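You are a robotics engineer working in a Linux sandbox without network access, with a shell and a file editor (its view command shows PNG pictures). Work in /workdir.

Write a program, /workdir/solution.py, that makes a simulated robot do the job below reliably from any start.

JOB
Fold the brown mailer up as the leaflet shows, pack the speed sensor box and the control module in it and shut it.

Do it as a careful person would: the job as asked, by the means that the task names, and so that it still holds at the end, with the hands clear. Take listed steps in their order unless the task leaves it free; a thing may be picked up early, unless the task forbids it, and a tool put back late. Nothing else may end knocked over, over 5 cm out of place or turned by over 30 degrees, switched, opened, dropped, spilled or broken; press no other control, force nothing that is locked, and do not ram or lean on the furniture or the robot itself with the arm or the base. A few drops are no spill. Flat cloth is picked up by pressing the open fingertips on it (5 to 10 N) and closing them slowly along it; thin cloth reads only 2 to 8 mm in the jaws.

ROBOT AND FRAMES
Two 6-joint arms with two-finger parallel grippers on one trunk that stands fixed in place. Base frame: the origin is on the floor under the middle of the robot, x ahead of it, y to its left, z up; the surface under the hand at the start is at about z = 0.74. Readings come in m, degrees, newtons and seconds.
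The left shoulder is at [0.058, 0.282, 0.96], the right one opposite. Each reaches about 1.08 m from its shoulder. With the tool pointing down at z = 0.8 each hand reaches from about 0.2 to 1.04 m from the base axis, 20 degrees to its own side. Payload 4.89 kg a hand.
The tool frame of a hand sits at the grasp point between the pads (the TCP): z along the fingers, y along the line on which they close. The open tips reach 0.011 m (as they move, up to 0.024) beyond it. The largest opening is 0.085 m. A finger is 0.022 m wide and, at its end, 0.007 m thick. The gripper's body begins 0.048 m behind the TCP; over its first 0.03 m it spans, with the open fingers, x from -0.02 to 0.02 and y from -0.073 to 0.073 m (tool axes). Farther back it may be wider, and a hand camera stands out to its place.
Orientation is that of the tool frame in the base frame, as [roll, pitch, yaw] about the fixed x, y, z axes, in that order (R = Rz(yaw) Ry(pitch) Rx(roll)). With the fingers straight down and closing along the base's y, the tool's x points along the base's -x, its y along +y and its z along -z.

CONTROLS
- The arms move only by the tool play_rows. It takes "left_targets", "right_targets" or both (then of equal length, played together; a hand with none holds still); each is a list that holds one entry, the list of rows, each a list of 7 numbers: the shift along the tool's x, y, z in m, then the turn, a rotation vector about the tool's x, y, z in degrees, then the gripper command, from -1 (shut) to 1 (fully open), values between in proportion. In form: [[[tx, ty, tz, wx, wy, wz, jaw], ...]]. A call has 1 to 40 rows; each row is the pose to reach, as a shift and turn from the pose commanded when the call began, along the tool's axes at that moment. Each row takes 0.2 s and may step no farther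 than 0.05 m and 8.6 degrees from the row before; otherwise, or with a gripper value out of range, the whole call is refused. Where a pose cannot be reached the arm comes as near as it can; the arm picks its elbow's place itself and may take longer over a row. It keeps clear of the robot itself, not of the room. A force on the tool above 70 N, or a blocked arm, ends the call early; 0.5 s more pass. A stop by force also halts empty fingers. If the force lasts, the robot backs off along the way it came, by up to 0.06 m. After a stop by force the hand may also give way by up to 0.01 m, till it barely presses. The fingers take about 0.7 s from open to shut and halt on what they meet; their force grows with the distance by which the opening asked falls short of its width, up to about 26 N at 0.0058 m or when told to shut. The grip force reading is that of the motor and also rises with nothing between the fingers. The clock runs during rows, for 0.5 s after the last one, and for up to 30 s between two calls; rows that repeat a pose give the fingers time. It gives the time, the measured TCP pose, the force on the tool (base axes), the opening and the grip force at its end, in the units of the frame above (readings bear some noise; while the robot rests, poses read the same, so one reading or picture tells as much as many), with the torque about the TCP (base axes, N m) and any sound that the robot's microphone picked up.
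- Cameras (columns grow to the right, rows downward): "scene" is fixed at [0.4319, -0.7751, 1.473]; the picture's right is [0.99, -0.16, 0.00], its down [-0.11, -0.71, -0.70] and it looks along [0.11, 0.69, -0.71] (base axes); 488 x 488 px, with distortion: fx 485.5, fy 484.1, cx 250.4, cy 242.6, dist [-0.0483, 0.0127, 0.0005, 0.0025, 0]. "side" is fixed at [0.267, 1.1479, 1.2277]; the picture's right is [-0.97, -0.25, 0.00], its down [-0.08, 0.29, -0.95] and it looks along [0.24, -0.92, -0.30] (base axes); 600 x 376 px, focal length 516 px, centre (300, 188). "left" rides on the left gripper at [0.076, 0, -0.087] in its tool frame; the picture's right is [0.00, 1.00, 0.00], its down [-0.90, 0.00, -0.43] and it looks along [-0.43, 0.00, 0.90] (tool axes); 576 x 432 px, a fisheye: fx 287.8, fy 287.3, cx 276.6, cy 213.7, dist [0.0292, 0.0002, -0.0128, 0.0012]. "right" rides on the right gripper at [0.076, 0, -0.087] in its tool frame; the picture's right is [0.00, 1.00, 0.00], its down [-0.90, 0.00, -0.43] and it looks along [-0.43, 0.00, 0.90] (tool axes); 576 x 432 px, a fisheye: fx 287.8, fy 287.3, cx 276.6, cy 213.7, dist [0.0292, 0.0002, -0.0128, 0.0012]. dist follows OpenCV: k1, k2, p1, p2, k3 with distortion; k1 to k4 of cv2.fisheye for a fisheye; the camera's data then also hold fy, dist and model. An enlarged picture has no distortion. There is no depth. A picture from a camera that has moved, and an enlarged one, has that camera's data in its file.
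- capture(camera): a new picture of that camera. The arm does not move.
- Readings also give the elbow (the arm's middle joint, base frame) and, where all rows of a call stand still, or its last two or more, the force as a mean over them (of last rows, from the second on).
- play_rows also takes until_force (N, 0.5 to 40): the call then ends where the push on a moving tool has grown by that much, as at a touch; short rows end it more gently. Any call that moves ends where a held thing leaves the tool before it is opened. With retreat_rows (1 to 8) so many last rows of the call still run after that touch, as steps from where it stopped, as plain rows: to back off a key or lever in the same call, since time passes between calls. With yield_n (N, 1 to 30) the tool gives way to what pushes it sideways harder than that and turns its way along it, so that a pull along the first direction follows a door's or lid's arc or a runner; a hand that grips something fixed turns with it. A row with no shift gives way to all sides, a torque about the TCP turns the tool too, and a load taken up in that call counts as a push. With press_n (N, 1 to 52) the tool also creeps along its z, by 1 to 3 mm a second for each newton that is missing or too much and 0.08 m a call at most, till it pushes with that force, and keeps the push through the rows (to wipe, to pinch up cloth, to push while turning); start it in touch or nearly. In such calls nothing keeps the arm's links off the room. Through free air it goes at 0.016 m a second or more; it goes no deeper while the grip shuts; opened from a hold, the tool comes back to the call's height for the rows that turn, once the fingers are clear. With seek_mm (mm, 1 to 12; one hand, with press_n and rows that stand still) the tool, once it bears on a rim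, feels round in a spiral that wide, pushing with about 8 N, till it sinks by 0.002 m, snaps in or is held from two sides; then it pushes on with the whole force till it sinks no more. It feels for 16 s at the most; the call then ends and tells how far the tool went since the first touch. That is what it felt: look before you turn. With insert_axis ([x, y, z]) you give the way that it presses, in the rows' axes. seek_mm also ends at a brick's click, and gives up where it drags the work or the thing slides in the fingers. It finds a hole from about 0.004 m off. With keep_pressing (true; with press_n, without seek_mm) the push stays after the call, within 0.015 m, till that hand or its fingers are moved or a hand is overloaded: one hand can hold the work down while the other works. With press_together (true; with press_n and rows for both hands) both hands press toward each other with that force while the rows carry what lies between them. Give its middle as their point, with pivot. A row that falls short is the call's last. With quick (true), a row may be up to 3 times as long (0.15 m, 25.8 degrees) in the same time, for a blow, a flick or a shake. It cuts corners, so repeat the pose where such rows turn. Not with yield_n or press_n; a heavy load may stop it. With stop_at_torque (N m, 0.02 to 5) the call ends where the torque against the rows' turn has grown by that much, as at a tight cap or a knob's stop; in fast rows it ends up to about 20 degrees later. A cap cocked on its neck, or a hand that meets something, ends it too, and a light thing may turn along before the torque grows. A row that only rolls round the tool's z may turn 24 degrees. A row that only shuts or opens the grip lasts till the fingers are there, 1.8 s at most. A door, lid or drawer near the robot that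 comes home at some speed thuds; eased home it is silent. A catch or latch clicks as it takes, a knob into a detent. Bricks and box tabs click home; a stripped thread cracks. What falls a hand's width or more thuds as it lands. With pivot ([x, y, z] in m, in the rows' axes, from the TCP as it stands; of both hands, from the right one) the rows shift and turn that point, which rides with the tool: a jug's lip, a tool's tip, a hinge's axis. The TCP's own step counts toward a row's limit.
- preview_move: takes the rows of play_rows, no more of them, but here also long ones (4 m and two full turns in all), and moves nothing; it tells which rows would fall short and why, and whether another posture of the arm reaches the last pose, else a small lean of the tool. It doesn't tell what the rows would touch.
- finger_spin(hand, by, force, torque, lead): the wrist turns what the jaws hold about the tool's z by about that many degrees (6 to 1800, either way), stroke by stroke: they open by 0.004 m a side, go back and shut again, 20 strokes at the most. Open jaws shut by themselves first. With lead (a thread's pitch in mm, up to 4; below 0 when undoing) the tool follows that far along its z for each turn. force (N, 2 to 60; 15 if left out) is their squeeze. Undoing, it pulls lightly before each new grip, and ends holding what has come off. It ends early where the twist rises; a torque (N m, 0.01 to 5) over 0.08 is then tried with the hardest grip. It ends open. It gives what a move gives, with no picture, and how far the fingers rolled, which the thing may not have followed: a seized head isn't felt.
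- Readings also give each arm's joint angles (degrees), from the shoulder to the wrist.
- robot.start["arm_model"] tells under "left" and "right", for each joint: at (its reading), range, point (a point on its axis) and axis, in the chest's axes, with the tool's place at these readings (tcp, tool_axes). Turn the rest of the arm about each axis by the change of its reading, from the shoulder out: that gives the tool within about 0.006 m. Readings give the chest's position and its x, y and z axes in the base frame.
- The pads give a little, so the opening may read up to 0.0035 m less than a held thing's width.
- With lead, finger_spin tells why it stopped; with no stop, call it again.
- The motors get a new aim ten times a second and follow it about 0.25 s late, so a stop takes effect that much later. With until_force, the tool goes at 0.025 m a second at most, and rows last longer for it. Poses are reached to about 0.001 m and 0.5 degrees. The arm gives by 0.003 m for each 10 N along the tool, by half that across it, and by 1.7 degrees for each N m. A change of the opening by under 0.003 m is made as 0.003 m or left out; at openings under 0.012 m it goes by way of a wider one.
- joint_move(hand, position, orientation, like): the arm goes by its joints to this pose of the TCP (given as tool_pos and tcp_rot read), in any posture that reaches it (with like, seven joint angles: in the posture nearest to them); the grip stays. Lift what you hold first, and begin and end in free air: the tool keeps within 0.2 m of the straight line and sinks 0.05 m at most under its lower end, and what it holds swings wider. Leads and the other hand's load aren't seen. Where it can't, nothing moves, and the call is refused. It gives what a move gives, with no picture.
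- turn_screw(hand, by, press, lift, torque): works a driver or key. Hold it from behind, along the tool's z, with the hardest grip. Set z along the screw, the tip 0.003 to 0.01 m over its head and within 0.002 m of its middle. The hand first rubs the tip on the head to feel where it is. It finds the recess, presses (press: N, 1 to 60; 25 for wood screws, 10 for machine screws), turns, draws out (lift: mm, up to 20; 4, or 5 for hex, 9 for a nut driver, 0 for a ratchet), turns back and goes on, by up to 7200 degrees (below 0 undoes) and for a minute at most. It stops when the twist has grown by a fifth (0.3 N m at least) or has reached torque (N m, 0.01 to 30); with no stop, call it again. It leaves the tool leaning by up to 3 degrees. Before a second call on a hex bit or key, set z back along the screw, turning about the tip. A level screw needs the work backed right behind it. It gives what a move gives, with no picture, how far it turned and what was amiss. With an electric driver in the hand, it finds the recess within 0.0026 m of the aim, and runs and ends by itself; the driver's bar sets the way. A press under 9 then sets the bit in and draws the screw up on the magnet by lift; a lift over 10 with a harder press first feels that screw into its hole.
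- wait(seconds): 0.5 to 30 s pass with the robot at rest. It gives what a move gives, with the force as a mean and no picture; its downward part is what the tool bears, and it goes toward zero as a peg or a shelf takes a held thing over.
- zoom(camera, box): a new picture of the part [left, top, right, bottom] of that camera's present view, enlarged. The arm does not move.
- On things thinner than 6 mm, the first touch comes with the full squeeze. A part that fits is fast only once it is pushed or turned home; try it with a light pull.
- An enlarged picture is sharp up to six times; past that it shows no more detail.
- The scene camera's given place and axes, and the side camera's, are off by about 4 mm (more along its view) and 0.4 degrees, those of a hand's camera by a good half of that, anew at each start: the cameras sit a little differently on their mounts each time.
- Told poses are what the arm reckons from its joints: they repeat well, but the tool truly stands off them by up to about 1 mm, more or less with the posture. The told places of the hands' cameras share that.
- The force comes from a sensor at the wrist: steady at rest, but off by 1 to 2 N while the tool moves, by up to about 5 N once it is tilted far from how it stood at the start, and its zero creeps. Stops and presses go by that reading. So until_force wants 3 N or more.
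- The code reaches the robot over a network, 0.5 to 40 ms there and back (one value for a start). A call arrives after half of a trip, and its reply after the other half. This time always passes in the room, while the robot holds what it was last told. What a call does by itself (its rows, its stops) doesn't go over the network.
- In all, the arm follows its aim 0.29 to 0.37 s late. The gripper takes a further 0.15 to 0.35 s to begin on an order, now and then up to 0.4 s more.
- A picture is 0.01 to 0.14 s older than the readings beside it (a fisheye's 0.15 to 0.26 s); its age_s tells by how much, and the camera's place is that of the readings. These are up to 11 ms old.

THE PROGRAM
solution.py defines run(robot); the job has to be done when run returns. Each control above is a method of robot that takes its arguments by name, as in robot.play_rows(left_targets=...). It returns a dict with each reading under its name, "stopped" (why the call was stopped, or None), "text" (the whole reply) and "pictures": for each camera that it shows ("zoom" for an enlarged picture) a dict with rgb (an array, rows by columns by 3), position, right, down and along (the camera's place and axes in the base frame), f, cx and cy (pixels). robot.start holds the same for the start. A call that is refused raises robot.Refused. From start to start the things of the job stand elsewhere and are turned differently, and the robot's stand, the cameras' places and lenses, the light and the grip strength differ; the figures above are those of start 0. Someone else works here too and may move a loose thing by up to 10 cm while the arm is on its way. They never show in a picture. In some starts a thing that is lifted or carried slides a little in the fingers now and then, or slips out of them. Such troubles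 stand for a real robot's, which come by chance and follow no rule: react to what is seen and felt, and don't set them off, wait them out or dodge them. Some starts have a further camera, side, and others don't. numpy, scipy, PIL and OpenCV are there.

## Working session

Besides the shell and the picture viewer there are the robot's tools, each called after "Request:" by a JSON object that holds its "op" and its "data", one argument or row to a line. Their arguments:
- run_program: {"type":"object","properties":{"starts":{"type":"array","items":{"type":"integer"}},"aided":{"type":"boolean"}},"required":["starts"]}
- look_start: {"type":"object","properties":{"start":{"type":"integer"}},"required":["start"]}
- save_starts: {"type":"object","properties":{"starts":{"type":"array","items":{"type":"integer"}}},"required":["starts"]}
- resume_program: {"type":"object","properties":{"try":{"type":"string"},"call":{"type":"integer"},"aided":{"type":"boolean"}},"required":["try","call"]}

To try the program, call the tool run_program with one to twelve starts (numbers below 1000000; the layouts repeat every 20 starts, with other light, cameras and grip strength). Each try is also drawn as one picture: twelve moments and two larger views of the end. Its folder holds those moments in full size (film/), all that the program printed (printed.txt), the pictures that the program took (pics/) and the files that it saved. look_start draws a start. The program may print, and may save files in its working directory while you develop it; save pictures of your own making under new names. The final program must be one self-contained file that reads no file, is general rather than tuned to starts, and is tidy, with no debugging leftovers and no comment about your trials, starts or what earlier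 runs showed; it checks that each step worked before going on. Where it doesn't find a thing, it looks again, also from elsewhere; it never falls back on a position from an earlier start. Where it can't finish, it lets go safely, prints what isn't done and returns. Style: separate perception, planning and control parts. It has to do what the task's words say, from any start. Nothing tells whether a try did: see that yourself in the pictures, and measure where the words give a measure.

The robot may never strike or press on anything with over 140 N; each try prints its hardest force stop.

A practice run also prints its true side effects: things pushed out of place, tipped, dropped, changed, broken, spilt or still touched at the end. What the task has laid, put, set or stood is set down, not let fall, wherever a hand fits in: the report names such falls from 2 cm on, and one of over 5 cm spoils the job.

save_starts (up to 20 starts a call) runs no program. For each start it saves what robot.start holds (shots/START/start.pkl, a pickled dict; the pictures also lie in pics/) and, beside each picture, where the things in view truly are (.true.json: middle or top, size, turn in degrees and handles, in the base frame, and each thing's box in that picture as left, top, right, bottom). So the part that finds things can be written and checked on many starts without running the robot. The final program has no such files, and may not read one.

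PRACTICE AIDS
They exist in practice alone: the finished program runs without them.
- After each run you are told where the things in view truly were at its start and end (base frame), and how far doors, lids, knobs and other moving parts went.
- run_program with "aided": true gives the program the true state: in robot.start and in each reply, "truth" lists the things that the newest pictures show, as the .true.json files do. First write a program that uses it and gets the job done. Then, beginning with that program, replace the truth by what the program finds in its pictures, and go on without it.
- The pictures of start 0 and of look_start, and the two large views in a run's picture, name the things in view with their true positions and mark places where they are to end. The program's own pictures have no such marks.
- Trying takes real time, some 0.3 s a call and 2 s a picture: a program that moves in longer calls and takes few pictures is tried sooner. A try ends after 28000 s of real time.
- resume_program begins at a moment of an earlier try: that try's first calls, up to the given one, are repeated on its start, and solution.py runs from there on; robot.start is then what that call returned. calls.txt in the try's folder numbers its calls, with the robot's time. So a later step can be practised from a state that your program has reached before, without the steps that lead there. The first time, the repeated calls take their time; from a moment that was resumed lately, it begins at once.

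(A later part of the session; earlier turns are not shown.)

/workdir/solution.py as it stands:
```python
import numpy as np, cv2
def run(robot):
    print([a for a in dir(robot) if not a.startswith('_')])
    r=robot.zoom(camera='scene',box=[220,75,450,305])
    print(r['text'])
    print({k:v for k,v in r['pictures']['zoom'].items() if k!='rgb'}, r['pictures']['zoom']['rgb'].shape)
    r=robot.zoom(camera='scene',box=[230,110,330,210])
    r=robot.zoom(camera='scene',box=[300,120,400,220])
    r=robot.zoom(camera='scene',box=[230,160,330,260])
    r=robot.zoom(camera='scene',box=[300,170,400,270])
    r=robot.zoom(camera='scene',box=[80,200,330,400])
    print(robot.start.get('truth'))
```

Request:
{"op": "run_program", "data": {
  "starts": [3],
  "aided": true
}}

```text
start 3: the program ran to its end; ended at 0 s after 6 calls; force stops 0; side effects: none; picture: runs/002_start3/film.png
truly, at the start (base frame, m): brown mailer middle [0.479, -0.133, 0.741], turned -9.0 degrees; speed sensor box middle [0.424, 0.299, 0.749], turned 138.0 degrees; brown mailer inside top [0.479, -0.129, 0.743], turned -9.0 degrees; control module middle [0.499, -0.314, 0.749], turned 153.0 degrees; brown mailer tuck flap middle [0.517, 0.101, 0.741], turned to -0.0 degrees (shut 90.0, open 0.0); brown mailer lid middle [0.504, 0.026, 0.741], turned to -0.0 degrees (shut 90.0, open 0.0); brown mailer right lid wing middle [0.602, 0.01, 0.741], turned to 0.0 degrees (shut 90.0, open 0.0); brown mailer left lid wing middle [0.407, 0.042, 0.741], turned to 0.0 degrees (shut 90.0, open 0.0); brown mailer back wall middle [0.492, -0.053, 0.741], turned to -0.0 degrees (shut 90.0, open 0.0); brown mailer right back ear middle [0.598, -0.071, 0.741], turned to 0.0 degrees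 (shut 90.0, open 0.0); brown mailer left back ear middle [0.385, -0.037, 0.741], turned to 0.0 degrees (shut 90.0, open 0.0); brown mailer right front ear middle [0.572, -0.23, 0.741], turned to -0.0 degrees (shut 90.0, open 0.0); crew four box middle [0.99, -0.5, 0.82], turned -82.0 degrees; brown mailer front wall middle [0.466, -0.214, 0.741], turned to 0.0 degrees (shut 90.0, open 0.0); brown mailer right inner wall middle [0.661, -0.163, 0.741], turned to -0.0 degrees (shut 90.0, open 0.0); brown mailer right wall top middle [0.629, -0.158, 0.741], turned to -0.0 degrees (shut 90.0, open 0.0)
truly, at the end (base frame, m): brown mailer middle [0.479, -0.133, 0.741], turned -9.0 degrees; speed sensor box middle [0.424, 0.299, 0.749], turned 138.0 degrees; brown mailer inside top [0.479, -0.129, 0.743], turned -9.0 degrees; control module middle [0.499, -0.314, 0.749], turned 153.0 degrees; brown mailer tuck flap middle [0.517, 0.101, 0.741], turned to -0.0 degrees (shut 90.0, open 0.0); brown mailer lid middle [0.504, 0.026, 0.741], turned to -0.0 degrees (shut 90.0, open 0.0); brown mailer right lid wing middle [0.602, 0.01, 0.741], turned to 0.0 degrees (shut 90.0, open 0.0); brown mailer left lid wing middle [0.407, 0.042, 0.741], turned to 0.0 degrees (shut 90.0, open 0.0); brown mailer back wall middle [0.492, -0.053, 0.741], turned to -0.0 degrees (shut 90.0, open 0.0); brown mailer right back ear middle [0.598, -0.071, 0.741], turned to 0.0 degrees (shut 90.0, open 0.0); brown mailer left back ear middle [0.385, -0.037, 0.741], turned to 0.0 degrees (shut 90.0, open 0.0); brown mailer right front ear middle [0.572, -0.23, 0.741], turned to -0.0 degrees (shut 90.0, open 0.0); crew four box middle [0.99, -0.5, 0.82], turned -82.0 degrees; brown mailer front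 wall middle [0.466, -0.214, 0.741], turned to 0.0 degrees (shut 90.0, open 0.0); brown mailer right inner wall middle [0.661, -0.163, 0.741], turned to -0.0 degrees (shut 90.0, open 0.0); brown mailer right wall top middle [0.629, -0.158, 0.741], turned to -0.0 degrees (shut 90.0, open 0.0)
truly, parts that move: brown mailer tuck flap turns from 90 (shut) to 0 (open) degrees: -0 at the start, -0 to -0 on the way, -0 at the end; brown mailer lid turns from 90 (shut) to 0 (open) degrees: -0 at the start, -0 to -0 on the way, -0 at the end; brown mailer right lid wing turns from 90 (shut) to 0 (open) degrees: 0 at the start, 0 to 0 on the way, 0 at the end; brown mailer left lid wing turns from 90 (shut) to 0 (open) degrees: 0 at the start, 0 to 0 on the way, 0 at the end; brown mailer back wall turns from 90 (shut) to 0 (open) degrees: -0 at the start, -0 to -0 on the way, -0 at the end; brown mailer right back ear turns from 90 (shut) to 0 (open) degrees: 0 at the start, 0 to 0 on the way, 0 at the end; brown mailer left back ear turns from 90 (shut) to 0 (open) degrees: 0 at the start, 0 to 0 on the way, 0 at the end; brown mailer right front ear turns from 90 (shut) to 0 (open) degrees: -0 at the start, -0 to -0 on the way, -0 at the end
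p_z': [0.74, 0.758]}, {'name': 'brown mailer tuck flap', 'centre': [0.517, 0.101, 0.741], 'handles': [[0.52, 0.12, 0.741]], 'moves': 'turns', 'axis': [0.99, -0.16, 0.0], 'pivot': [0.512, 0.075, 0.741], 'now': -0.0, 'shut_open': [90.0, 0.0]}, {'name': 'brown mailer lid', 'centre': [0.504, 0.026, 0.741], 'moves': 'turns', 'axis': [0.99, -0.16, 0.0], 'pivot': [0.496, -0.023, 0.741], 'now': -0.0, 'shut_open': [90.0, 0.0]}, {'name': 'brown mailer right lid wing', 'centre': [0.602, 0.01, 0.741], 'handles': [[0.625, 0.017, 0.741]], 'moves': 'turns', 'axis': [-0.16, -0.99, 0.0], 'pivot': [0.58, 0.012, 0.741], 'now': 0.0, 'shut_open': [90.0, 0.0]}, {'name': 'brown mailer left lid wing', 'centre': [0.407, 0.042, 0.741], 'handles': [[0.388, 0.055, 0.741]], 'moves': 'turns', 'axis': [0.16, 0.99, 0.0], 'pivot': [0.428, 0.037, 0.741], 'now': 0.0, 'shut_open': [90.0, 0.0]}, {'name': 'brown mailer back wall', 'centre': [0.492, -0.053, 0.741], 'moves': 'turns', 'axis': [0.99, -0.16, 0.0], 'pivot': [0.487, -0.083, 0.741], 'now': -0.0, 'shut_open': [90.0, 0.0]}, {'name': 'brown mailer right back ear', 'centre': [0.598, -0.071, 0.741], 'handles': [[0.614, -0.078, 0.741]], 'moves': 'turns', 'axis': [-0.16, -0.99, 0.0], 'pivot': [0.576, -0.066, 0.741], 'now': 0.0, 'shut_open': [90.0, 0.0]}, {'name': 'brown mailer left back ear', 'centre': [0.385, -0.037, 0.741], 'handles': [[0.368, -0.038, 0.741]], 'moves': 'turns', 'axis': [0.16, 0.99, 0.0], 'pivot': [0.408, -0.039, 0.741], 'now': 0.0, 'shut_open': [90.0, 0.0]}, {'name': 'brown mailer right front ear', 'centre': [0.572, -0.23, 0.741], 'handles': [[0.589, -0.228, 0.741]], 'moves': 'turns', 'axis': [-0.16, -0.99, 0.0], 'pivot': [0.549, -0.228, 0.741], 'now': -0.0, 'shut_open': [90.0, 0.0]}, {'name': 'crew four box', 'centre': [0.99, -0.5, 0.82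], 'size': [0.24, 0.14, 0.16], 'yaw': -82.0, 'tilt': 0, 'foot_top_z': [0.74, 0.9]}, {'name': 'brown mailer front wall', 'centre': [0.466, -0.214, 0.741], 'moves': 'turns', 'axis': [-0.99, 0.16, 0.0], 'pivot': [0.471, -0.184, 0.741], 'now': 0.0, 'shut_open': [90.0, 0.0]}, {'name': 'brown mailer right inner wall', 'centre': [0.661, -0.163, 0.741], 'handles': [[0.682, -0.166, 0.741]], 'moves': 'turns', 'axis': [-0.16, -0.99, 0.0], 'pivot': [0.632, -0.158, 0.741], 'now': -0.0, 'shut_open': [90.0, 0.0]}, {'name': 'brown mailer right wall top', 'centre': [0.629, -0.158, 0.741], 'moves': 'turns', 'axis': [-0.16, -0.99, 0.0], 'pivot': [0.625, -0.157, 0.741], 'now': -0.0, 'shut_open': [90.0, 0.0]}]
```

```bash
cd /workdir; ls -R runs/002_start3; head -c 2500 runs/002_start3/printed.txt; cat runs/002_start3/calls.txt
```

```text
runs/002_start3:
calls.txt
film
film.png
pics
printed.txt
solution.py

runs/002_start3/film:
00_0s.png
01_0s.png
02_0s.png
03_0s.png
04_0s.png
05_0s.png
06_0s.png
07_0s.png
08_0s.png
09_0s.png
10_0s.png
11_0s.png

runs/002_start3/pics:
000_left.json
000_left.png
000_right.json
000_right.png
000_scene.json
000_scene.png
000_side.json
000_side.png
001_zoom.json
001_zoom.png
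002_zoom.json
002_zoom.png
003_zoom.json
003_zoom.png
004_zoom.json
004_zoom.png
005_zoom.json
005_zoom.png
006_zoom.json
006_zoom.png
['Refused', 'start']
2.09 times; it has an f, cx and cy of its own
{'position': array([ 0.0684, -0.7185,  1.3854]), 'right': array([ 0.7498, -0.6617,  0.    ]), 'down': array([-0.3724, -0.4219, -0.8266]), 'along': array([ 0.547 ,  0.6198, -0.5628]), 'f': 965.1, 'cx': 65.1, 'cy': 356.2, 'age_s': 0.117} (488, 488, 3)
[{'name': 'brown mailer', 'centre': [0.479, -0.133, 0.741], 'size': [0.176, 0.103, 0.003], 'yaw': -9.0, 'tilt': 0, 'foot_top_z': [0.74, 0.743]}, {'name': 'speed sensor box', 'centre': [0.424, 0.299, 0.749], 'size': [0.1, 0.046, 0.018], 'yaw': 138.0, 'tilt': 0, 'foot_top_z': [0.74, 0.758]}, {'name': 'brown mailer inside', 'top': [0.479, -0.129, 0.743], 'size': [0.132, 0.076], 'yaw': -9.0}, {'name': 'control module', 'centre': [0.499, -0.314, 0.749], 'size': [0.089, 0.05, 0.018], 'yaw': 153.0, 'tilt': 0, 'foot_top_z': [0.74, 0.758]}, {'name': 'brown mailer tuck flap', 'centre': [0.517, 0.101, 0.741], 'handles': [[0.52, 0.12, 0.741]], 'moves': 'turns', 'axis': [0.99, -0.16, 0.0], 'pivot': [0.512, 0.075, 0.741], 'now': -0.0, 'shut_open': [90.0, 0.0]}, {'name': 'brown mailer lid', 'centre': [0.504, 0.026, 0.741], 'moves': 'turns', 'axis': [0.99, -0.16, 0.0], 'pivot': [0.496, -0.023, 0.741], 'now': -0.0, 'shut_open': [90.0, 0.0]}, {'name': 'brown mailer right lid wing', 'centre': [0.602, 0.01, 0.741], 'handles': [[0.625, 0.017, 0.741]], 'moves': 'turns', 'axis': [-0.16, -0.99, 0.0], 'pivot': [0.58, 0.012, 0.741], 'now': 0.0, 'shut_open': [90.0, 0.0]}, {'name': 'brown mailer left lid wing', 'centre': [0.407, 0.042, 0.741], 'handles': [[0.388, 0.055, 0.741]], 'moves': 'turns', 'axis': [0.16, 0.99, 0.0], 'pivot': [0.428, 0.037, 0.741],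 'now': 0.0, 'shut_open': [90.0, 0.0]}, {'name': 'brown mailer back wall', 'centre': [0.492, -0.053, 0.741], 'moves': 'turns', 'axis': [0.99, -0.16, 0.0], 'pivot': [0.487, -0.083, 0.741], 'now': -0.0, 'shut_open': [90.0, 0.0]}, {'name': 'brown mailer right back ear', 'centre': [0.598, -0.071, 0.741], 'handles': [[0.614, -0.078, 0.741]], 'moves': 'turns', 'axis': [-0.16, -0.99, 0.0], 'pivot': [0.576, -0.066, 0.741], 'now': 0.0, 'shut_open': [90.0, 0.0]}, {'name': 'brown mailer left back ear', 'centre': [0.385, -0.037, 0.741], 'handles': [[0.368, -0.038, 0.741]], 'moves': 'turns', 'axis': [0.16, 0.99, 0.0], 'pivot': [0.408, -0.039, 0.741], 'now': 0.0, 'shut_open': [90.0, 0.0]}, {'name': 'brown mailer right front ear', 'centre': [0.572, -0.23, 0.741], 'handles': [[0.589, -0.228, 0.741]], 'moves': 'turns', 'axis': [-0.16, -0.991 0.1 s zoom
2 0.1 s zoom
3 0.1 s zoom
4 0.1 s zoom
5 0.1 s zoom
6 0.1 s zoom
```

```bash
cd /workdir; cat > mont.py <<'E'
import sys,cv2,numpy as np
def mont(files,out,cols=3,w=None):
    ims=[cv2.imread(f) if isinstance(f,str) else f for f in files]
    if w: ims=[cv2.resize(i,(w,int(i.shape[0]*w/i.shape[1])),interpolation=cv2.INTER_AREA if w<i.shape[1] else cv2.INTER_CUBIC) for i in ims]
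    H=max(i.shape[0] for i in ims);W=max(i.shape[1] for i in ims)
    rows=(len(ims)+cols-1)//cols
    M=np.zeros((rows*H,cols*W,3),np.uint8)
    for k,i in enumerate(ims):
        M[k//cols*H:k//cols*H+i.shape[0],k%cols*W:k%cols*W+i.shape[1]]=i
        if isinstance(files[k],str): cv2.putText(M,files[k].split('/')[-1][:-4],(k%cols*W+3,k//cols*H+14),0,0.5,(0,255,255),1)
    cv2.imwrite(out,M)
if __name__=='__main__':
    mont(sys.argv[4:],sys.argv[1],int(sys.argv[2]),int(sys.argv[3]) or None)
E
python3 mont.py v/a.png 3 0 runs/002_start3/pics/00[1-6]_zoom.png
```

```text
(no output)
```

View /workdir/v/a.png

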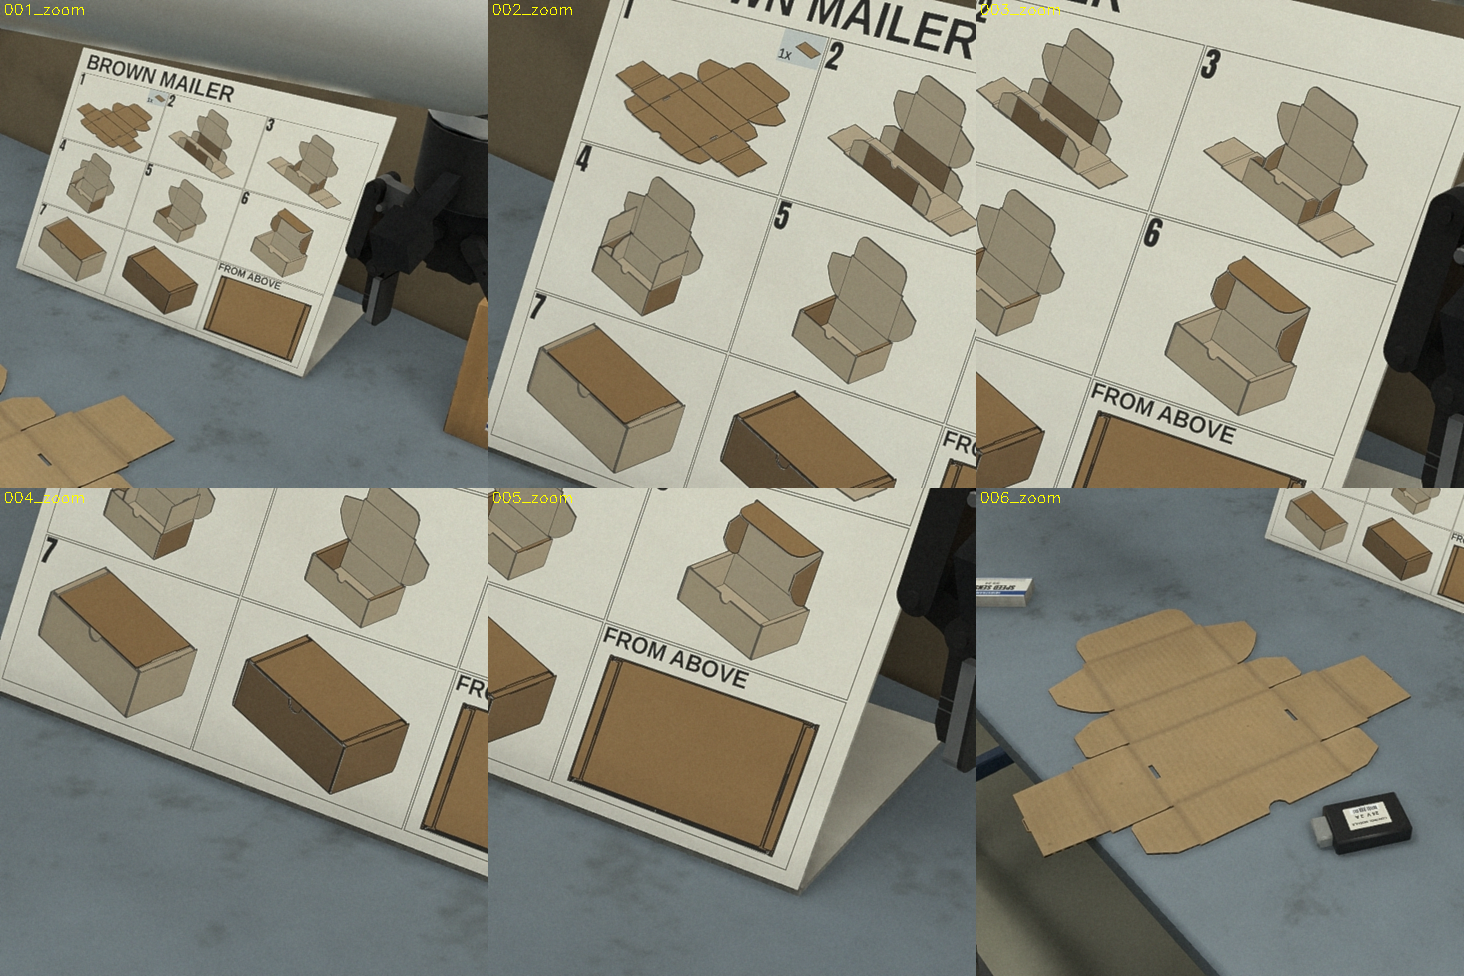

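```bash
cd /workdir; python3 -c "import mujoco" ; pip list 2>/dev/null | head -40; which gcc g++ cc clang; mkdir -p dev; cat > dev/lib.py <<'E'
import numpy as np, cv2
from scipy.spatial.transform import Rotation as Rot
np.set_printoptions(precision=4,suppress=True,linewidth=160)
A=lambda *v: np.array(v,float)
def Rz(d): return Rot.from_euler('z',d,degrees=True).as_matrix()
def Ry(d): return Rot.from_euler('y',d,degrees=True).as_matrix()
def Rx(d): return Rot.from_euler('x',d,degrees=True).as_matrix()
def Rax(ax,d): return Rot.from_rotvec(np.array(ax,float)/np.linalg.norm(ax)*np.radians(d)).as_matrix()
DOWN=np.diag([-1.,1,-1])
def jaw_of(w): return float(np.clip(w/0.0425-1,-1,1))
class Rig:
    def __init__(s,robot):
        s.robot=robot; s.r=robot.start; s.cmd={}; s.T={}; s.n=0
        s.note(s.r)
        for h in('left','right'):
            p,R=s.pose(h); s.cmd[h]=[p,R,s.r[h+'_gripper_width'] if s.r[h+'_gripper_width']>0.004 else 0.]
    def note(s,r):
        for t in r.get('truth') or []: s.T[t['name'].replace('brown mailer ','')]=t
    def pose(s,h):
        return np.array(s.r[h+'_tool_pos'],float),Rot.from_euler('xyz',s.r[h+'_tcp_rot'],degrees=True).as_matrix()
    def dens(s,h,way,step,turn):
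        p,R,w=s.cmd[h]; out=[]
        for q in way:
            p2=p if q[0] is None else np.array(q[0],float); R2=R if len(q)<2 or q[1] is None else q[1]; w2=w if len(q)<3 or q[2] is None else q[2]
            rv=Rot.from_matrix(R.T@R2).as_rotvec()
            n=max(1,int(np.ceil(max(np.linalg.norm(p2-p)/step,np.degrees(np.linalg.norm(rv))/turn)-1e-6)))
            for k in range(1,n+1): out.append((p+(p2-p)*k/n,R@Rot.from_rotvec(rv*k/n).as_matrix(),w+(w2-w)*k/n))
            p,R,w=p2,R2,w2
        return out
    def go(s,left=None,right=None,step=0.04,turn=8,**kw):
        rows={h:s.dens(h,w,step,turn) for h,w in(('left',left),('right',right)) if w}
        n=max(map(len,rows.values()))
        for h in rows: rows[h]+= [rows[h][-1]]*(n-len(rows[h]))
        for i in range(0,n,40):
            a={}
            for h in rows:
                p,R,w=s.cmd[h]
                a[h+'_targets']=[[[*map(float,R.T@(q-p)),*map(float,Rot.from_matrix(R.T@Q).as_rotvec(degrees=True)),jaw_of(v)] for q,Q,v in rows[h][i:i+40]]]
            s.r=s.robot.play_rows(**a,**kw); s.note(s.r); s.n+=1
            for h in rows:
                s.cmd[h]=list(rows[h][min(i+39,n-1)])
                if s.r['stopped'] or 'press_n' in kw: s.cmd[h][:2]=s.pose(h)
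            if s.r['stopped']:
                print('STOP',s.r['stopped']); break
        return s.r
    def show(s,tag='',hands=('left','right')):
        o=f"[{s.n}] t={s.r['t']:.1f} {tag}"
        for h in hands:
            p,R=s.pose(h); o+=f" | {h[0]} p={p} e={np.round((p-s.cmd[h][0])*1000,1)} F={np.round(s.r[h+'_wrist_force'],1)} w={s.r[h+'_gripper_width']}"
        print(o)
    def cap(s,c):
        r=s.robot.capture(camera=c); s.note(r); s.n+=1; return r['pictures'][c]
    def zoom(s,c,box):
        r=s.robot.zoom(camera=c,box=[int(b) for b in box]); s.note(r); s.n+=1; return r['pictures']['zoom']
    def zoom_at(s,c,P,size):
        cam=s.robot.start['pictures'].get(c) or s.cap(c)
        if c in('left','right'):
            p,R=s.pose(c); cam=dict(cam); cam['position']=p+R@A(.076,0,-.087); cam['right']=R@A(0,1,0); cam['down']=R@A(-.903,0,-.43); cam['along']=R@A(-.43,0,.903)
        u,v=project(cam,np.array(P)[None])[0]; d=np.linalg.norm(cam['position']-P); k=size/2/d*cam['f']
        H,W=cam['rgb'].shape[:2]
        return s.zoom(c,[max(0,u-k),max(0,v-k),min(W,u+k),min(H,v+k)])
    def ang(s):
        return {k.replace('left ','L').replace('right ','R').replace(' wall','').replace(' ',''):t['now'] for k,t in sorted(s.T.items()) if 'now' in t}
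def project(c,P):
    d=np.asarray(P,float)-c['position']; x,y,z=d@c['right'],d@c['down'],d@c['along']
    m=c.get('model'); k=c.get('dist')
    if m=='fisheye':
        r=np.hypot(x,y)+1e-12; t=np.arctan2(r,z); td=t*(1+k[0]*t**2+k[1]*t**4+k[2]*t**6+k[3]*t**8); a,b=x/r*td,y/r*td
    else:
        a,b=x/z,y/z
        if m:
            r2=a*a+b*b; g=1+k[0]*r2+k[1]*r2**2+k[4]*r2**3
            a,b=a*g+2*k[2]*a*b+k[3]*(r2+2*a*a),b*g+k[2]*(r2+2*b*b)+2*k[3]*a*b
    return np.stack([c['f']*a+c['cx'],c.get('fy',c['f'])*b+c['cy']],-1)
E
cat > dev/e1.py <<'E'
def run(robot):
    g=Rig(robot)
    m=g.T['brown mailer']; c=A(*m['centre'])
    g.go(left=[(A(0.45,0.45,1.05),DOWN)],right=[(A(c[0]+0.03,c[1],1.0),DOWN@Ry(25))]); g.show()
    print(g.r['text']); print(g.r.keys(), g.r.get('pictures',{}).keys())
    g.cap('right')
    g.go(right=[(A(c[0]+0.03,c[1],0.9),DOWN@Ry(25))]); g.show()
    for dx,dy in[(0,0.13),(0,-0.13),(0.16,0),(0,0)]:
        g.go(right=[(A(c[0]+0.03+dx,c[1]+dy,0.86),DOWN@Ry(25))]); g.show()
        g.cap('right')
    # look at the left hand with the right camera
    g.go(right=[(A(0.5,-0.2,1.0),DOWN)])
    g.go(right=[(A(0.5,-0.12,0.93),Rx(80)@DOWN@Rz(-90)@Ry(25))],left=[(A(0.5,0.15,0.9),Rz(90)@DOWN)]); g.show()
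    print(g.r['text'])
    g.cap('right'); g.cap('scene');g.cap('side')
E
cat > b.sh <<'E'
#!/bin/bash
cd /workdir; cat dev/lib.py $(for f in "$@"; do echo dev/$f.py; done) > solution.py; python3 -m py_compile solution.py
E
chmod +x b.sh; ./b.sh e1
```

```text
which: no gcc in (/usr/local/sbin:/usr/local/bin:/usr/sbin:/usr/bin:/sbin:/bin)
which: no g++ in (/usr/local/sbin:/usr/local/bin:/usr/sbin:/usr/bin:/sbin:/bin)
which: no cc in (/usr/local/sbin:/usr/local/bin:/usr/sbin:/usr/bin:/sbin:/bin)
which: no clang in (/usr/local/sbin:/usr/local/bin:/usr/sbin:/usr/bin:/sbin:/bin)
```

Request:
{"op": "run_program", "data": {
  "starts": [0],
  "aided": true
}}

```text
start 0: the program ran to its end; ended at 19 s after 16 calls; force stops 0; side effects: none; picture: runs/003_start0/film.png
truly, at the start (base frame, m): brown mailer middle [0.51, 0.011, 0.741], turned -92.0 degrees; speed sensor box middle [0.476, 0.281, 0.749], turned -130.0 degrees; brown mailer inside top [0.514, 0.01, 0.743], turned -92.0 degrees; control module middle [0.516, -0.385, 0.749], turned 117.0 degrees; brown mailer left inner wall middle [0.517, 0.195, 0.741], turned to -0.0 degrees (shut 90.0, open 0.0); brown mailer left wall top middle [0.516, 0.162, 0.741], turned to -0.0 degrees (shut 90.0, open 0.0); brown mailer left back ear middle [0.594, 0.115, 0.741], turned to 0.0 degrees (shut 90.0, open 0.0); brown mailer left outer wall middle [0.515, 0.129, 0.741], turned to -0.0 degrees (shut 90.0, open 0.0); brown mailer left lid wing middle [0.675, 0.103, 0.741], turned to 0.0 degrees (shut 90.0, open 0.0); brown mailer left front ear middle [0.434, 0.121, 0.741], turned to -0.0 degrees (shut 90.0, open 0.0); brown mailer right inner wall middle [0.502, -0.174, 0.741], turned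 to -0.0 degrees (shut 90.0, open 0.0); brown mailer back wall middle [0.591, 0.007, 0.741], turned to -0.0 degrees (shut 90.0, open 0.0); brown mailer lid middle [0.671, 0.004, 0.741], turned to -0.0 degrees (shut 90.0, open 0.0); brown mailer right wall top middle [0.504, -0.141, 0.741], turned to -0.0 degrees (shut 90.0, open 0.0); brown mailer tuck flap middle [0.747, 0.001, 0.741], turned to -0.0 degrees (shut 90.0, open 0.0); brown mailer right back ear middle [0.585, -0.1, 0.741], turned to 0.0 degrees (shut 90.0, open 0.0)
truly, at the end (base frame, m): brown mailer middle [0.51, 0.011, 0.741], turned -92.0 degrees; speed sensor box middle [0.476, 0.281, 0.749], turned -130.0 degrees; brown mailer inside top [0.514, 0.01, 0.743], turned -92.0 degrees; control module middle [0.516, -0.385, 0.749], turned 117.0 degrees; brown mailer left wall top middle [0.516, 0.162, 0.741], turned to -0.0 degrees (shut 90.0, open 0.0); brown mailer left outer wall middle [0.515, 0.129, 0.741], turned to -0.0 degrees (shut 90.0, open 0.0); brown mailer left inner wall middle [0.517, 0.195, 0.741], turned to -0.0 degrees (shut 90.0, open 0.0); brown mailer left front ear middle [0.434, 0.121, 0.741], turned to -0.0 degrees (shut 90.0, open 0.0); brown mailer left back ear middle [0.594, 0.115, 0.741], turned to 0.0 degrees (shut 90.0, open 0.0); brown mailer right outer wall middle [0.505, -0.108, 0.741], turned to -0.0 degrees (shut 90.0, open 0.0); brown mailer right wall top middle [0.504, -0.141, 0.741], turned to -0.0 degrees (shut 90.0, open 0.0); brown mailer right inner wall middle [0.502, -0.174, 0.741], turned to -0.0 degrees (shut 90.0, open 0.0); brown mailer right front ear middle [0.425, -0.094, 0.741], turned to -0.0 degrees (shut 90.0, open 0.0); brown mailer right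 back ear middle [0.585, -0.1, 0.741], turned to 0.0 degrees (shut 90.0, open 0.0); brown mailer front wall middle [0.429, 0.014, 0.741], turned to 0.0 degrees (shut 90.0, open 0.0); brown mailer back wall middle [0.591, 0.007, 0.741], turned to -0.0 degrees (shut 90.0, open 0.0)
truly, parts that move: brown mailer left inner wall turns from 90 (shut) to 0 (open) degrees: -0 at the start, -0 to -0 on the way, -0 at the end; brown mailer left wall top turns from 90 (shut) to 0 (open) degrees: -0 at the start, -0 to -0 on the way, -0 at the end; brown mailer left back ear turns from 90 (shut) to 0 (open) degrees: 0 at the start, 0 to 0 on the way, 0 at the end; brown mailer left outer wall turns from 90 (shut) to 0 (open) degrees: -0 at the start, -0 to -0 on the way, -0 at the end; brown mailer left lid wing turns from 90 (shut) to 0 (open) degrees: 0 at the start, 0 to 0 on the way, 0 at the end; brown mailer left front ear turns from 90 (shut) to 0 (open) degrees: -0 at the start, -0 to -0 on the way, -0 at the end; brown mailer right inner wall turns from 90 (shut) to 0 (open) degrees: -0 at the start, -0 to -0 on the way, -0 at the end; brown mailer back wall turns from 90 (shut) to 0 (open) degrees: -0 at the start, -0 to -0 on the way, -0 at the end
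right joints allow a turn about the tool's z of: [150.0, -190.0]
chest position: [-0.0, 0.0, 0.9601]
chest axes: [[1.0, 0.0, 0.0], [0.0, 1.0, 0.0], [0.0, 0.0, 1.0]]
dict_keys(['stopped', 'text', 't', 'left_tool_pos', 'left_tcp_rot', 'left_wrist_force', 'left_ft_torque', 'left_gripper_width', 'left_gripper_force', 'left_joint angles', 'left_elbow', 'right_tool_pos', 'right_tcp_rot', 'right_wrist_force', 'right_ft_torque', 'right_gripper_width', 'right_gripper_force', 'right_joint angles', 'right_elbow', "left joints allow a turn about the tool's z of", "right joints allow a turn about the tool's z of", 'chest position', 'chest axes', 'truth', 'pictures']) dict_keys([])
[3] t=4.6  | l p=[0.4497 0.4497 1.0499] e=[-0.3 -0.3 -0.1] F=[ 0.2 -0.6  0.3] w=0.0851 | r p=[0.5405 0.01   0.9002] e=[ 0.5 -1.   0.2] F=[ 0.4 -0.7  1.1] w=0.0851
[4] t=6.0  | l p=[0.4496 0.4498 1.05  ] e=[-0.4 -0.2  0. ] F=[-0.1  0.1  0.8] w=0.0851 | r p=[0.54   0.1409 0.8596] e=[ 0.  -0.1 -0.4] F=[ 1.2 -1.2  0.7] w=0.0851
[6] t=9.0  | l p=[0.4497 0.4497 1.0499] e=[-0.3 -0.3 -0.1] F=[-0.4 -0.1  0.6] w=0.0851 | r p=[ 0.5407 -0.1187  0.8601] e=[0.7 0.3 0.1] F=[ 0.6 -1.   0.7] w=0.0851
[8] t=11.7  | l p=[0.4497 0.4496 1.05  ] e=[-0.3 -0.4  0. ] F=[-0.7 -0.3  0.2] w=0.0851 | r p=[0.7007 0.0107 0.8601] e=[ 0.7 -0.3  0.1] F=[ 0.6 -0.7  0.7] w=0.0851
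[10] t=14.0  | l p=[0.4497 0.4497 1.05  ] e=[-0.3 -0.3  0. ] F=[-0.3 -0.2  0. ] w=0.0851 | r p=[0.5405 0.0105 0.8599] e=[ 0.5 -0.5 -0.1] F=[ 0.7 -0.7  0.6] w=0.0851
[13] t=19.3  | l p=[0.5002 0.1501 0.8997] e=[ 0.2  0.1 -0.3] F=[-0.1  0.   0.5] w=0.0851 | r p=[ 0.5008 -0.1201  0.9298] e=[ 0.8 -0.1 -0.2] F=[0.  1.8 0.4] w=0.0851
t: 19.3
left_tool_pos: [0.5002, 0.1501, 0.8997]
left_tcp_rot: [180.0, 0.2, -89.8]
left_wrist_force: [-0.1, 0.0, 0.5]
left_ft_torque: [0.01, -0.01, -0.01]
left_gripper_width: 0.0851
left_gripper_force: 0.0
left_joint angles: [16.6, 11.5, 0.0, 115.2, 126.7, 90.2, 106.8]
left_elbow: [0.1388, 0.3891, 1.3759]
right_tool_pos: [0.5008, -0.1201, 0.9298]
right_tcp_rot: [179.7, 55.0, -90.5]
right_wrist_force: [0.0, 1.8, 0.4]
right_ft_torque: [-0.2, -0.01, -0.02]
right_gripper_width: 0.0851
right_gripper_force: 0.1
right_joint angles: [-4.3, 10.7, 0.0, 129.0, 133.8, 35.2, -97.0]
right_elbow: [0.1391, -0.4192, 1.378]
left joints allow a turn about the tool's z of: [280.0, -60.0]
right joints allow a turn about the tool's z of: [270.0, -70.0]
chest position: [-0.0, 0.0, 0.9601]
chest axes: [[1.0, 0.0, 0.0], [0.0, 1.0, 0.0], [0.0, 0.0, 1.0]]
```

```bash
cd /workdir; ls runs/003_start0/pics/*.png; python3 mont.py v/a.png 3 0 runs/003_start0/pics/0{0[1-9],1}*.png
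```

```text
runs/003_start0/pics/000_left.png
runs/003_start0/pics/000_right.png
runs/003_start0/pics/000_scene.png
runs/003_start0/pics/000_side.png
runs/003_start0/pics/002_right.png
runs/003_start0/pics/006_right.png
runs/003_start0/pics/008_right.png
runs/003_start0/pics/011_right.png
runs/003_start0/pics/013_right.png
runs/003_start0/pics/017_right.png
runs/003_start0/pics/018_scene.png
runs/003_start0/pics/019_side.png
```

View /workdir/v/a.png

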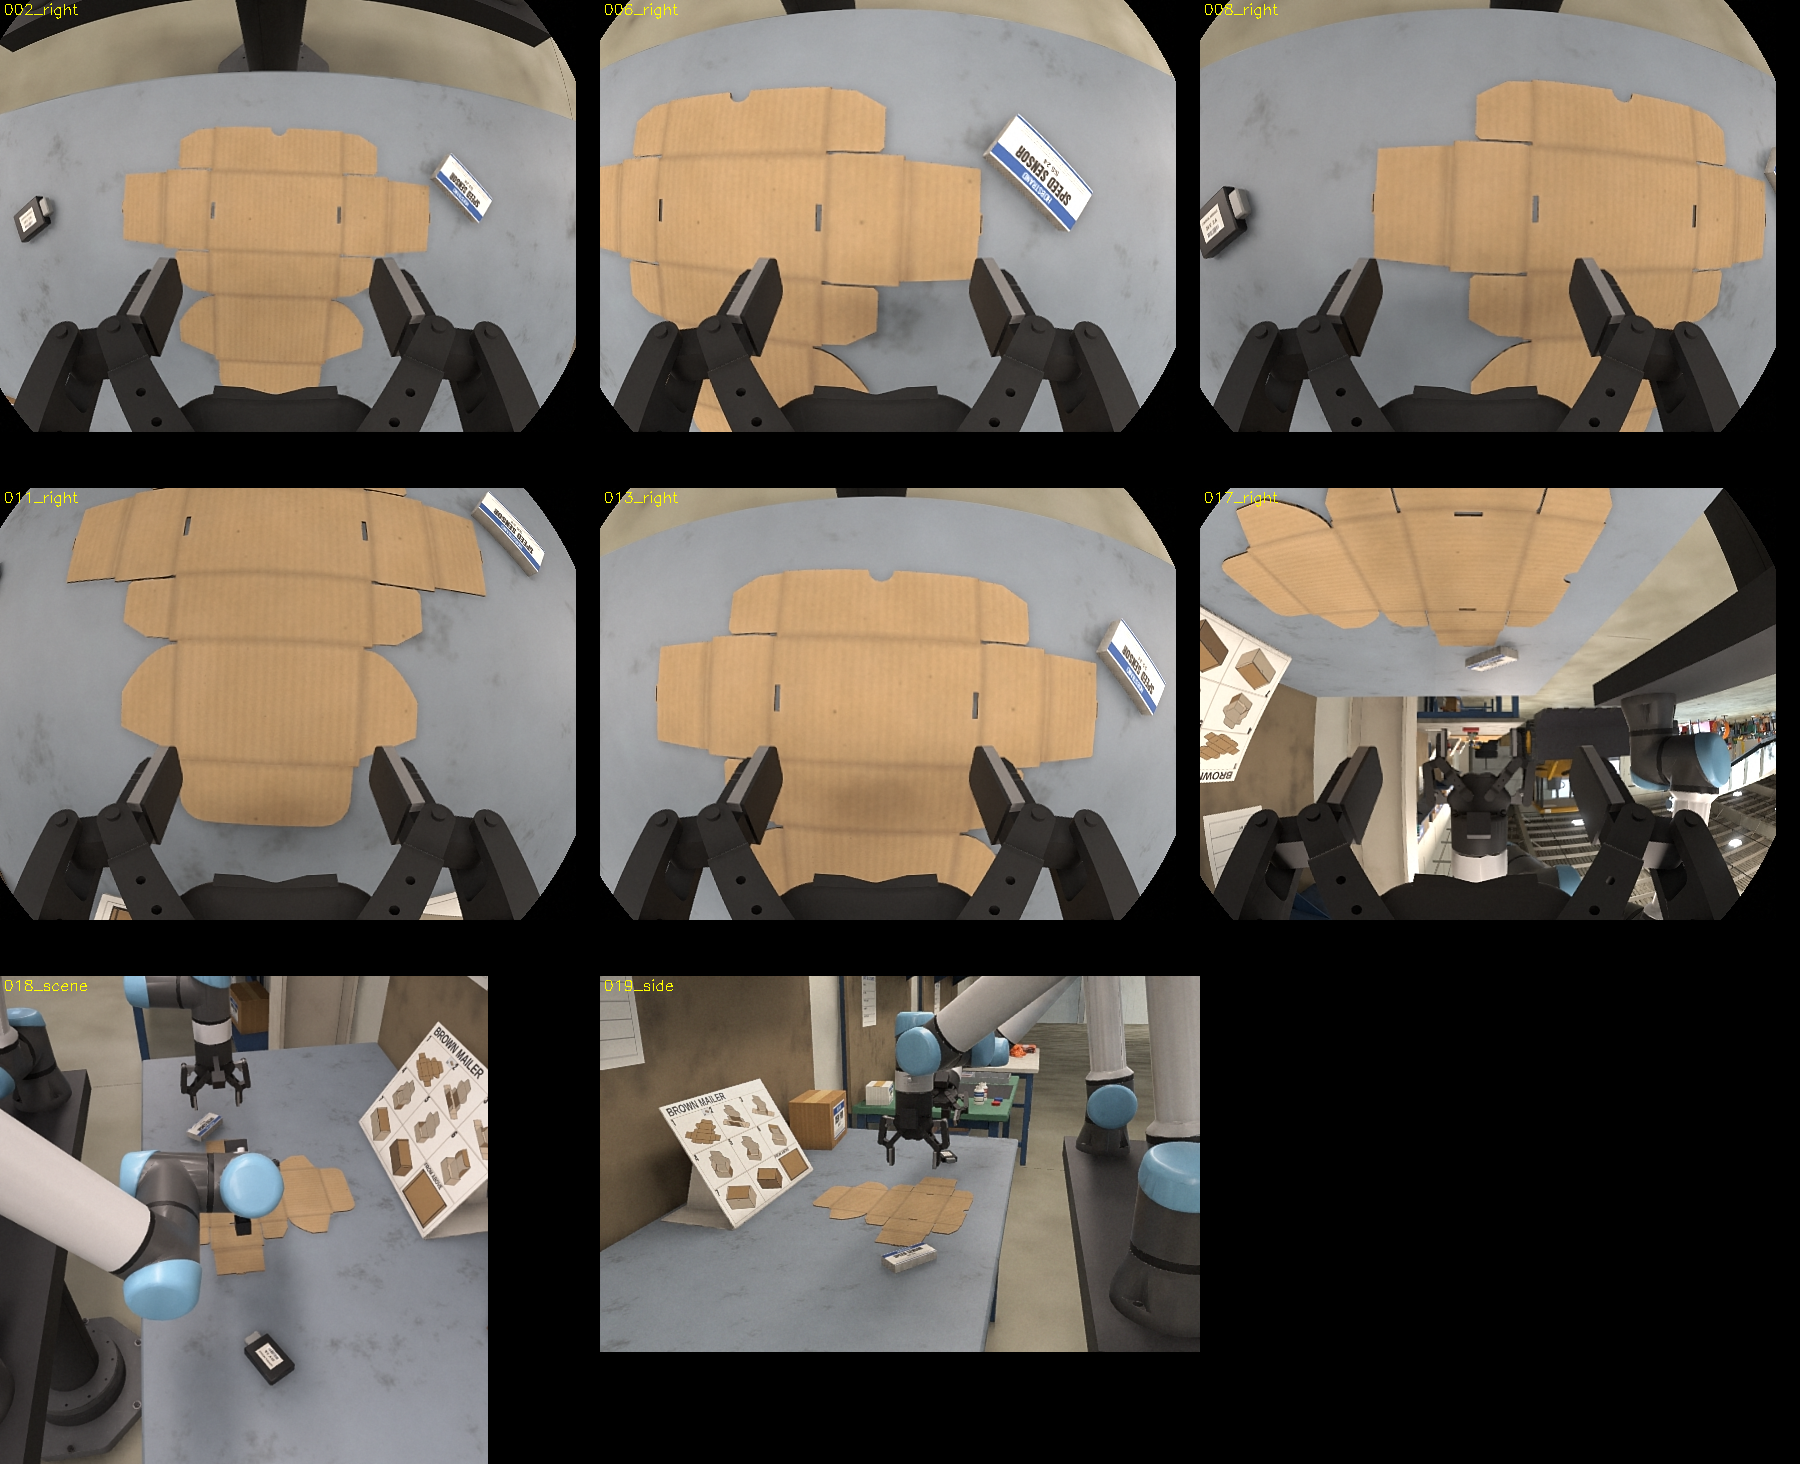

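```bash
cd /workdir; cat > dev/off.py <<'E'
import sys; sys.path.insert(0,'/workdir/dev')
from lib import *
import json
def load(f):
    c=json.load(open(f.replace('.png','.json'))); c={k:(np.array(v) if isinstance(v,list) else v) for k,v in c.items()}; c['rgb']=cv2.imread(f)[...,::-1].copy(); return c
def ortho(c,org,eu,ev,ur,vr,res):
    u=np.arange(ur[0],ur[1],res); v=np.arange(vr[1],vr[0],-res)
    U,V=np.meshgrid(u,v); P=org+U[...,None]*eu+V[...,None]*ev
    px=project(c,P).astype(np.float32)
    return cv2.remap(c['rgb'],px[...,0],px[...,1],cv2.INTER_CUBIC)[...,::-1].copy()
def grid(im,ur,vr,res,st=0.01):
    o=im.copy()
    for k in range(int(np.ceil(ur[0]/st)),int(ur[1]/st)+1):
        x=int(round((k*st-ur[0])/res)); cv2.line(o,(x,0),(x,im.shape[0]),(255,0,0) if k%5 else (0,0,255),1)
        if k%2==0: cv2.putText(im,str(int(round(k*st*1000))),(x-10,12),0,0.4,(0,255,255),1);cv2.putText(o,str(int(round(k*st*1000))),(x-10,12),0,0.4,(0,255,255),1)
    for k in range(int(np.ceil(vr[0]/st)),int(vr[1]/st)+1):
        y=int(round((vr[1]-k*st)/res)); cv2.line(o,(0,y),(im.shape[1],y),(255,0,0) if k%5 else (0,0,255),1)
        if k%2==0: cv2.putText(im,str(int(round(k*st*1000))),(0,y+4),0,0.4,(0,255,255),1);cv2.putText(o,str(int(round(k*st*1000))),(0,y+4),0,0.4,(0,255,255),1)
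    return cv2.addWeighted(im,.8,o,.2,0)
E
python3 -c "
import sys; sys.path.insert(0,'dev')
from off import *
y=np.radians(-92.3); eu=A(np.cos(y),np.sin(y),0); ev=A(-np.sin(y),np.cos(y),0); org=A(.510,.0108,.743)
a=grid(ortho(load('runs/003_start0/pics/008_right.png'),org,eu,ev,(-.02,.23),(-.125,.07),.0002),(-.02,.23),(-.125,.07),.0002)
b=grid(ortho(load('runs/003_start0/pics/011_right.png'),org,eu,ev,(-.15,.15),(.03,.28),.00025),(-.15,.15),(.03,.28),.00025)
cv2.imwrite('v/a.png',a);cv2.imwrite('v/b.png',b)
"
```

```text
(no output)
```

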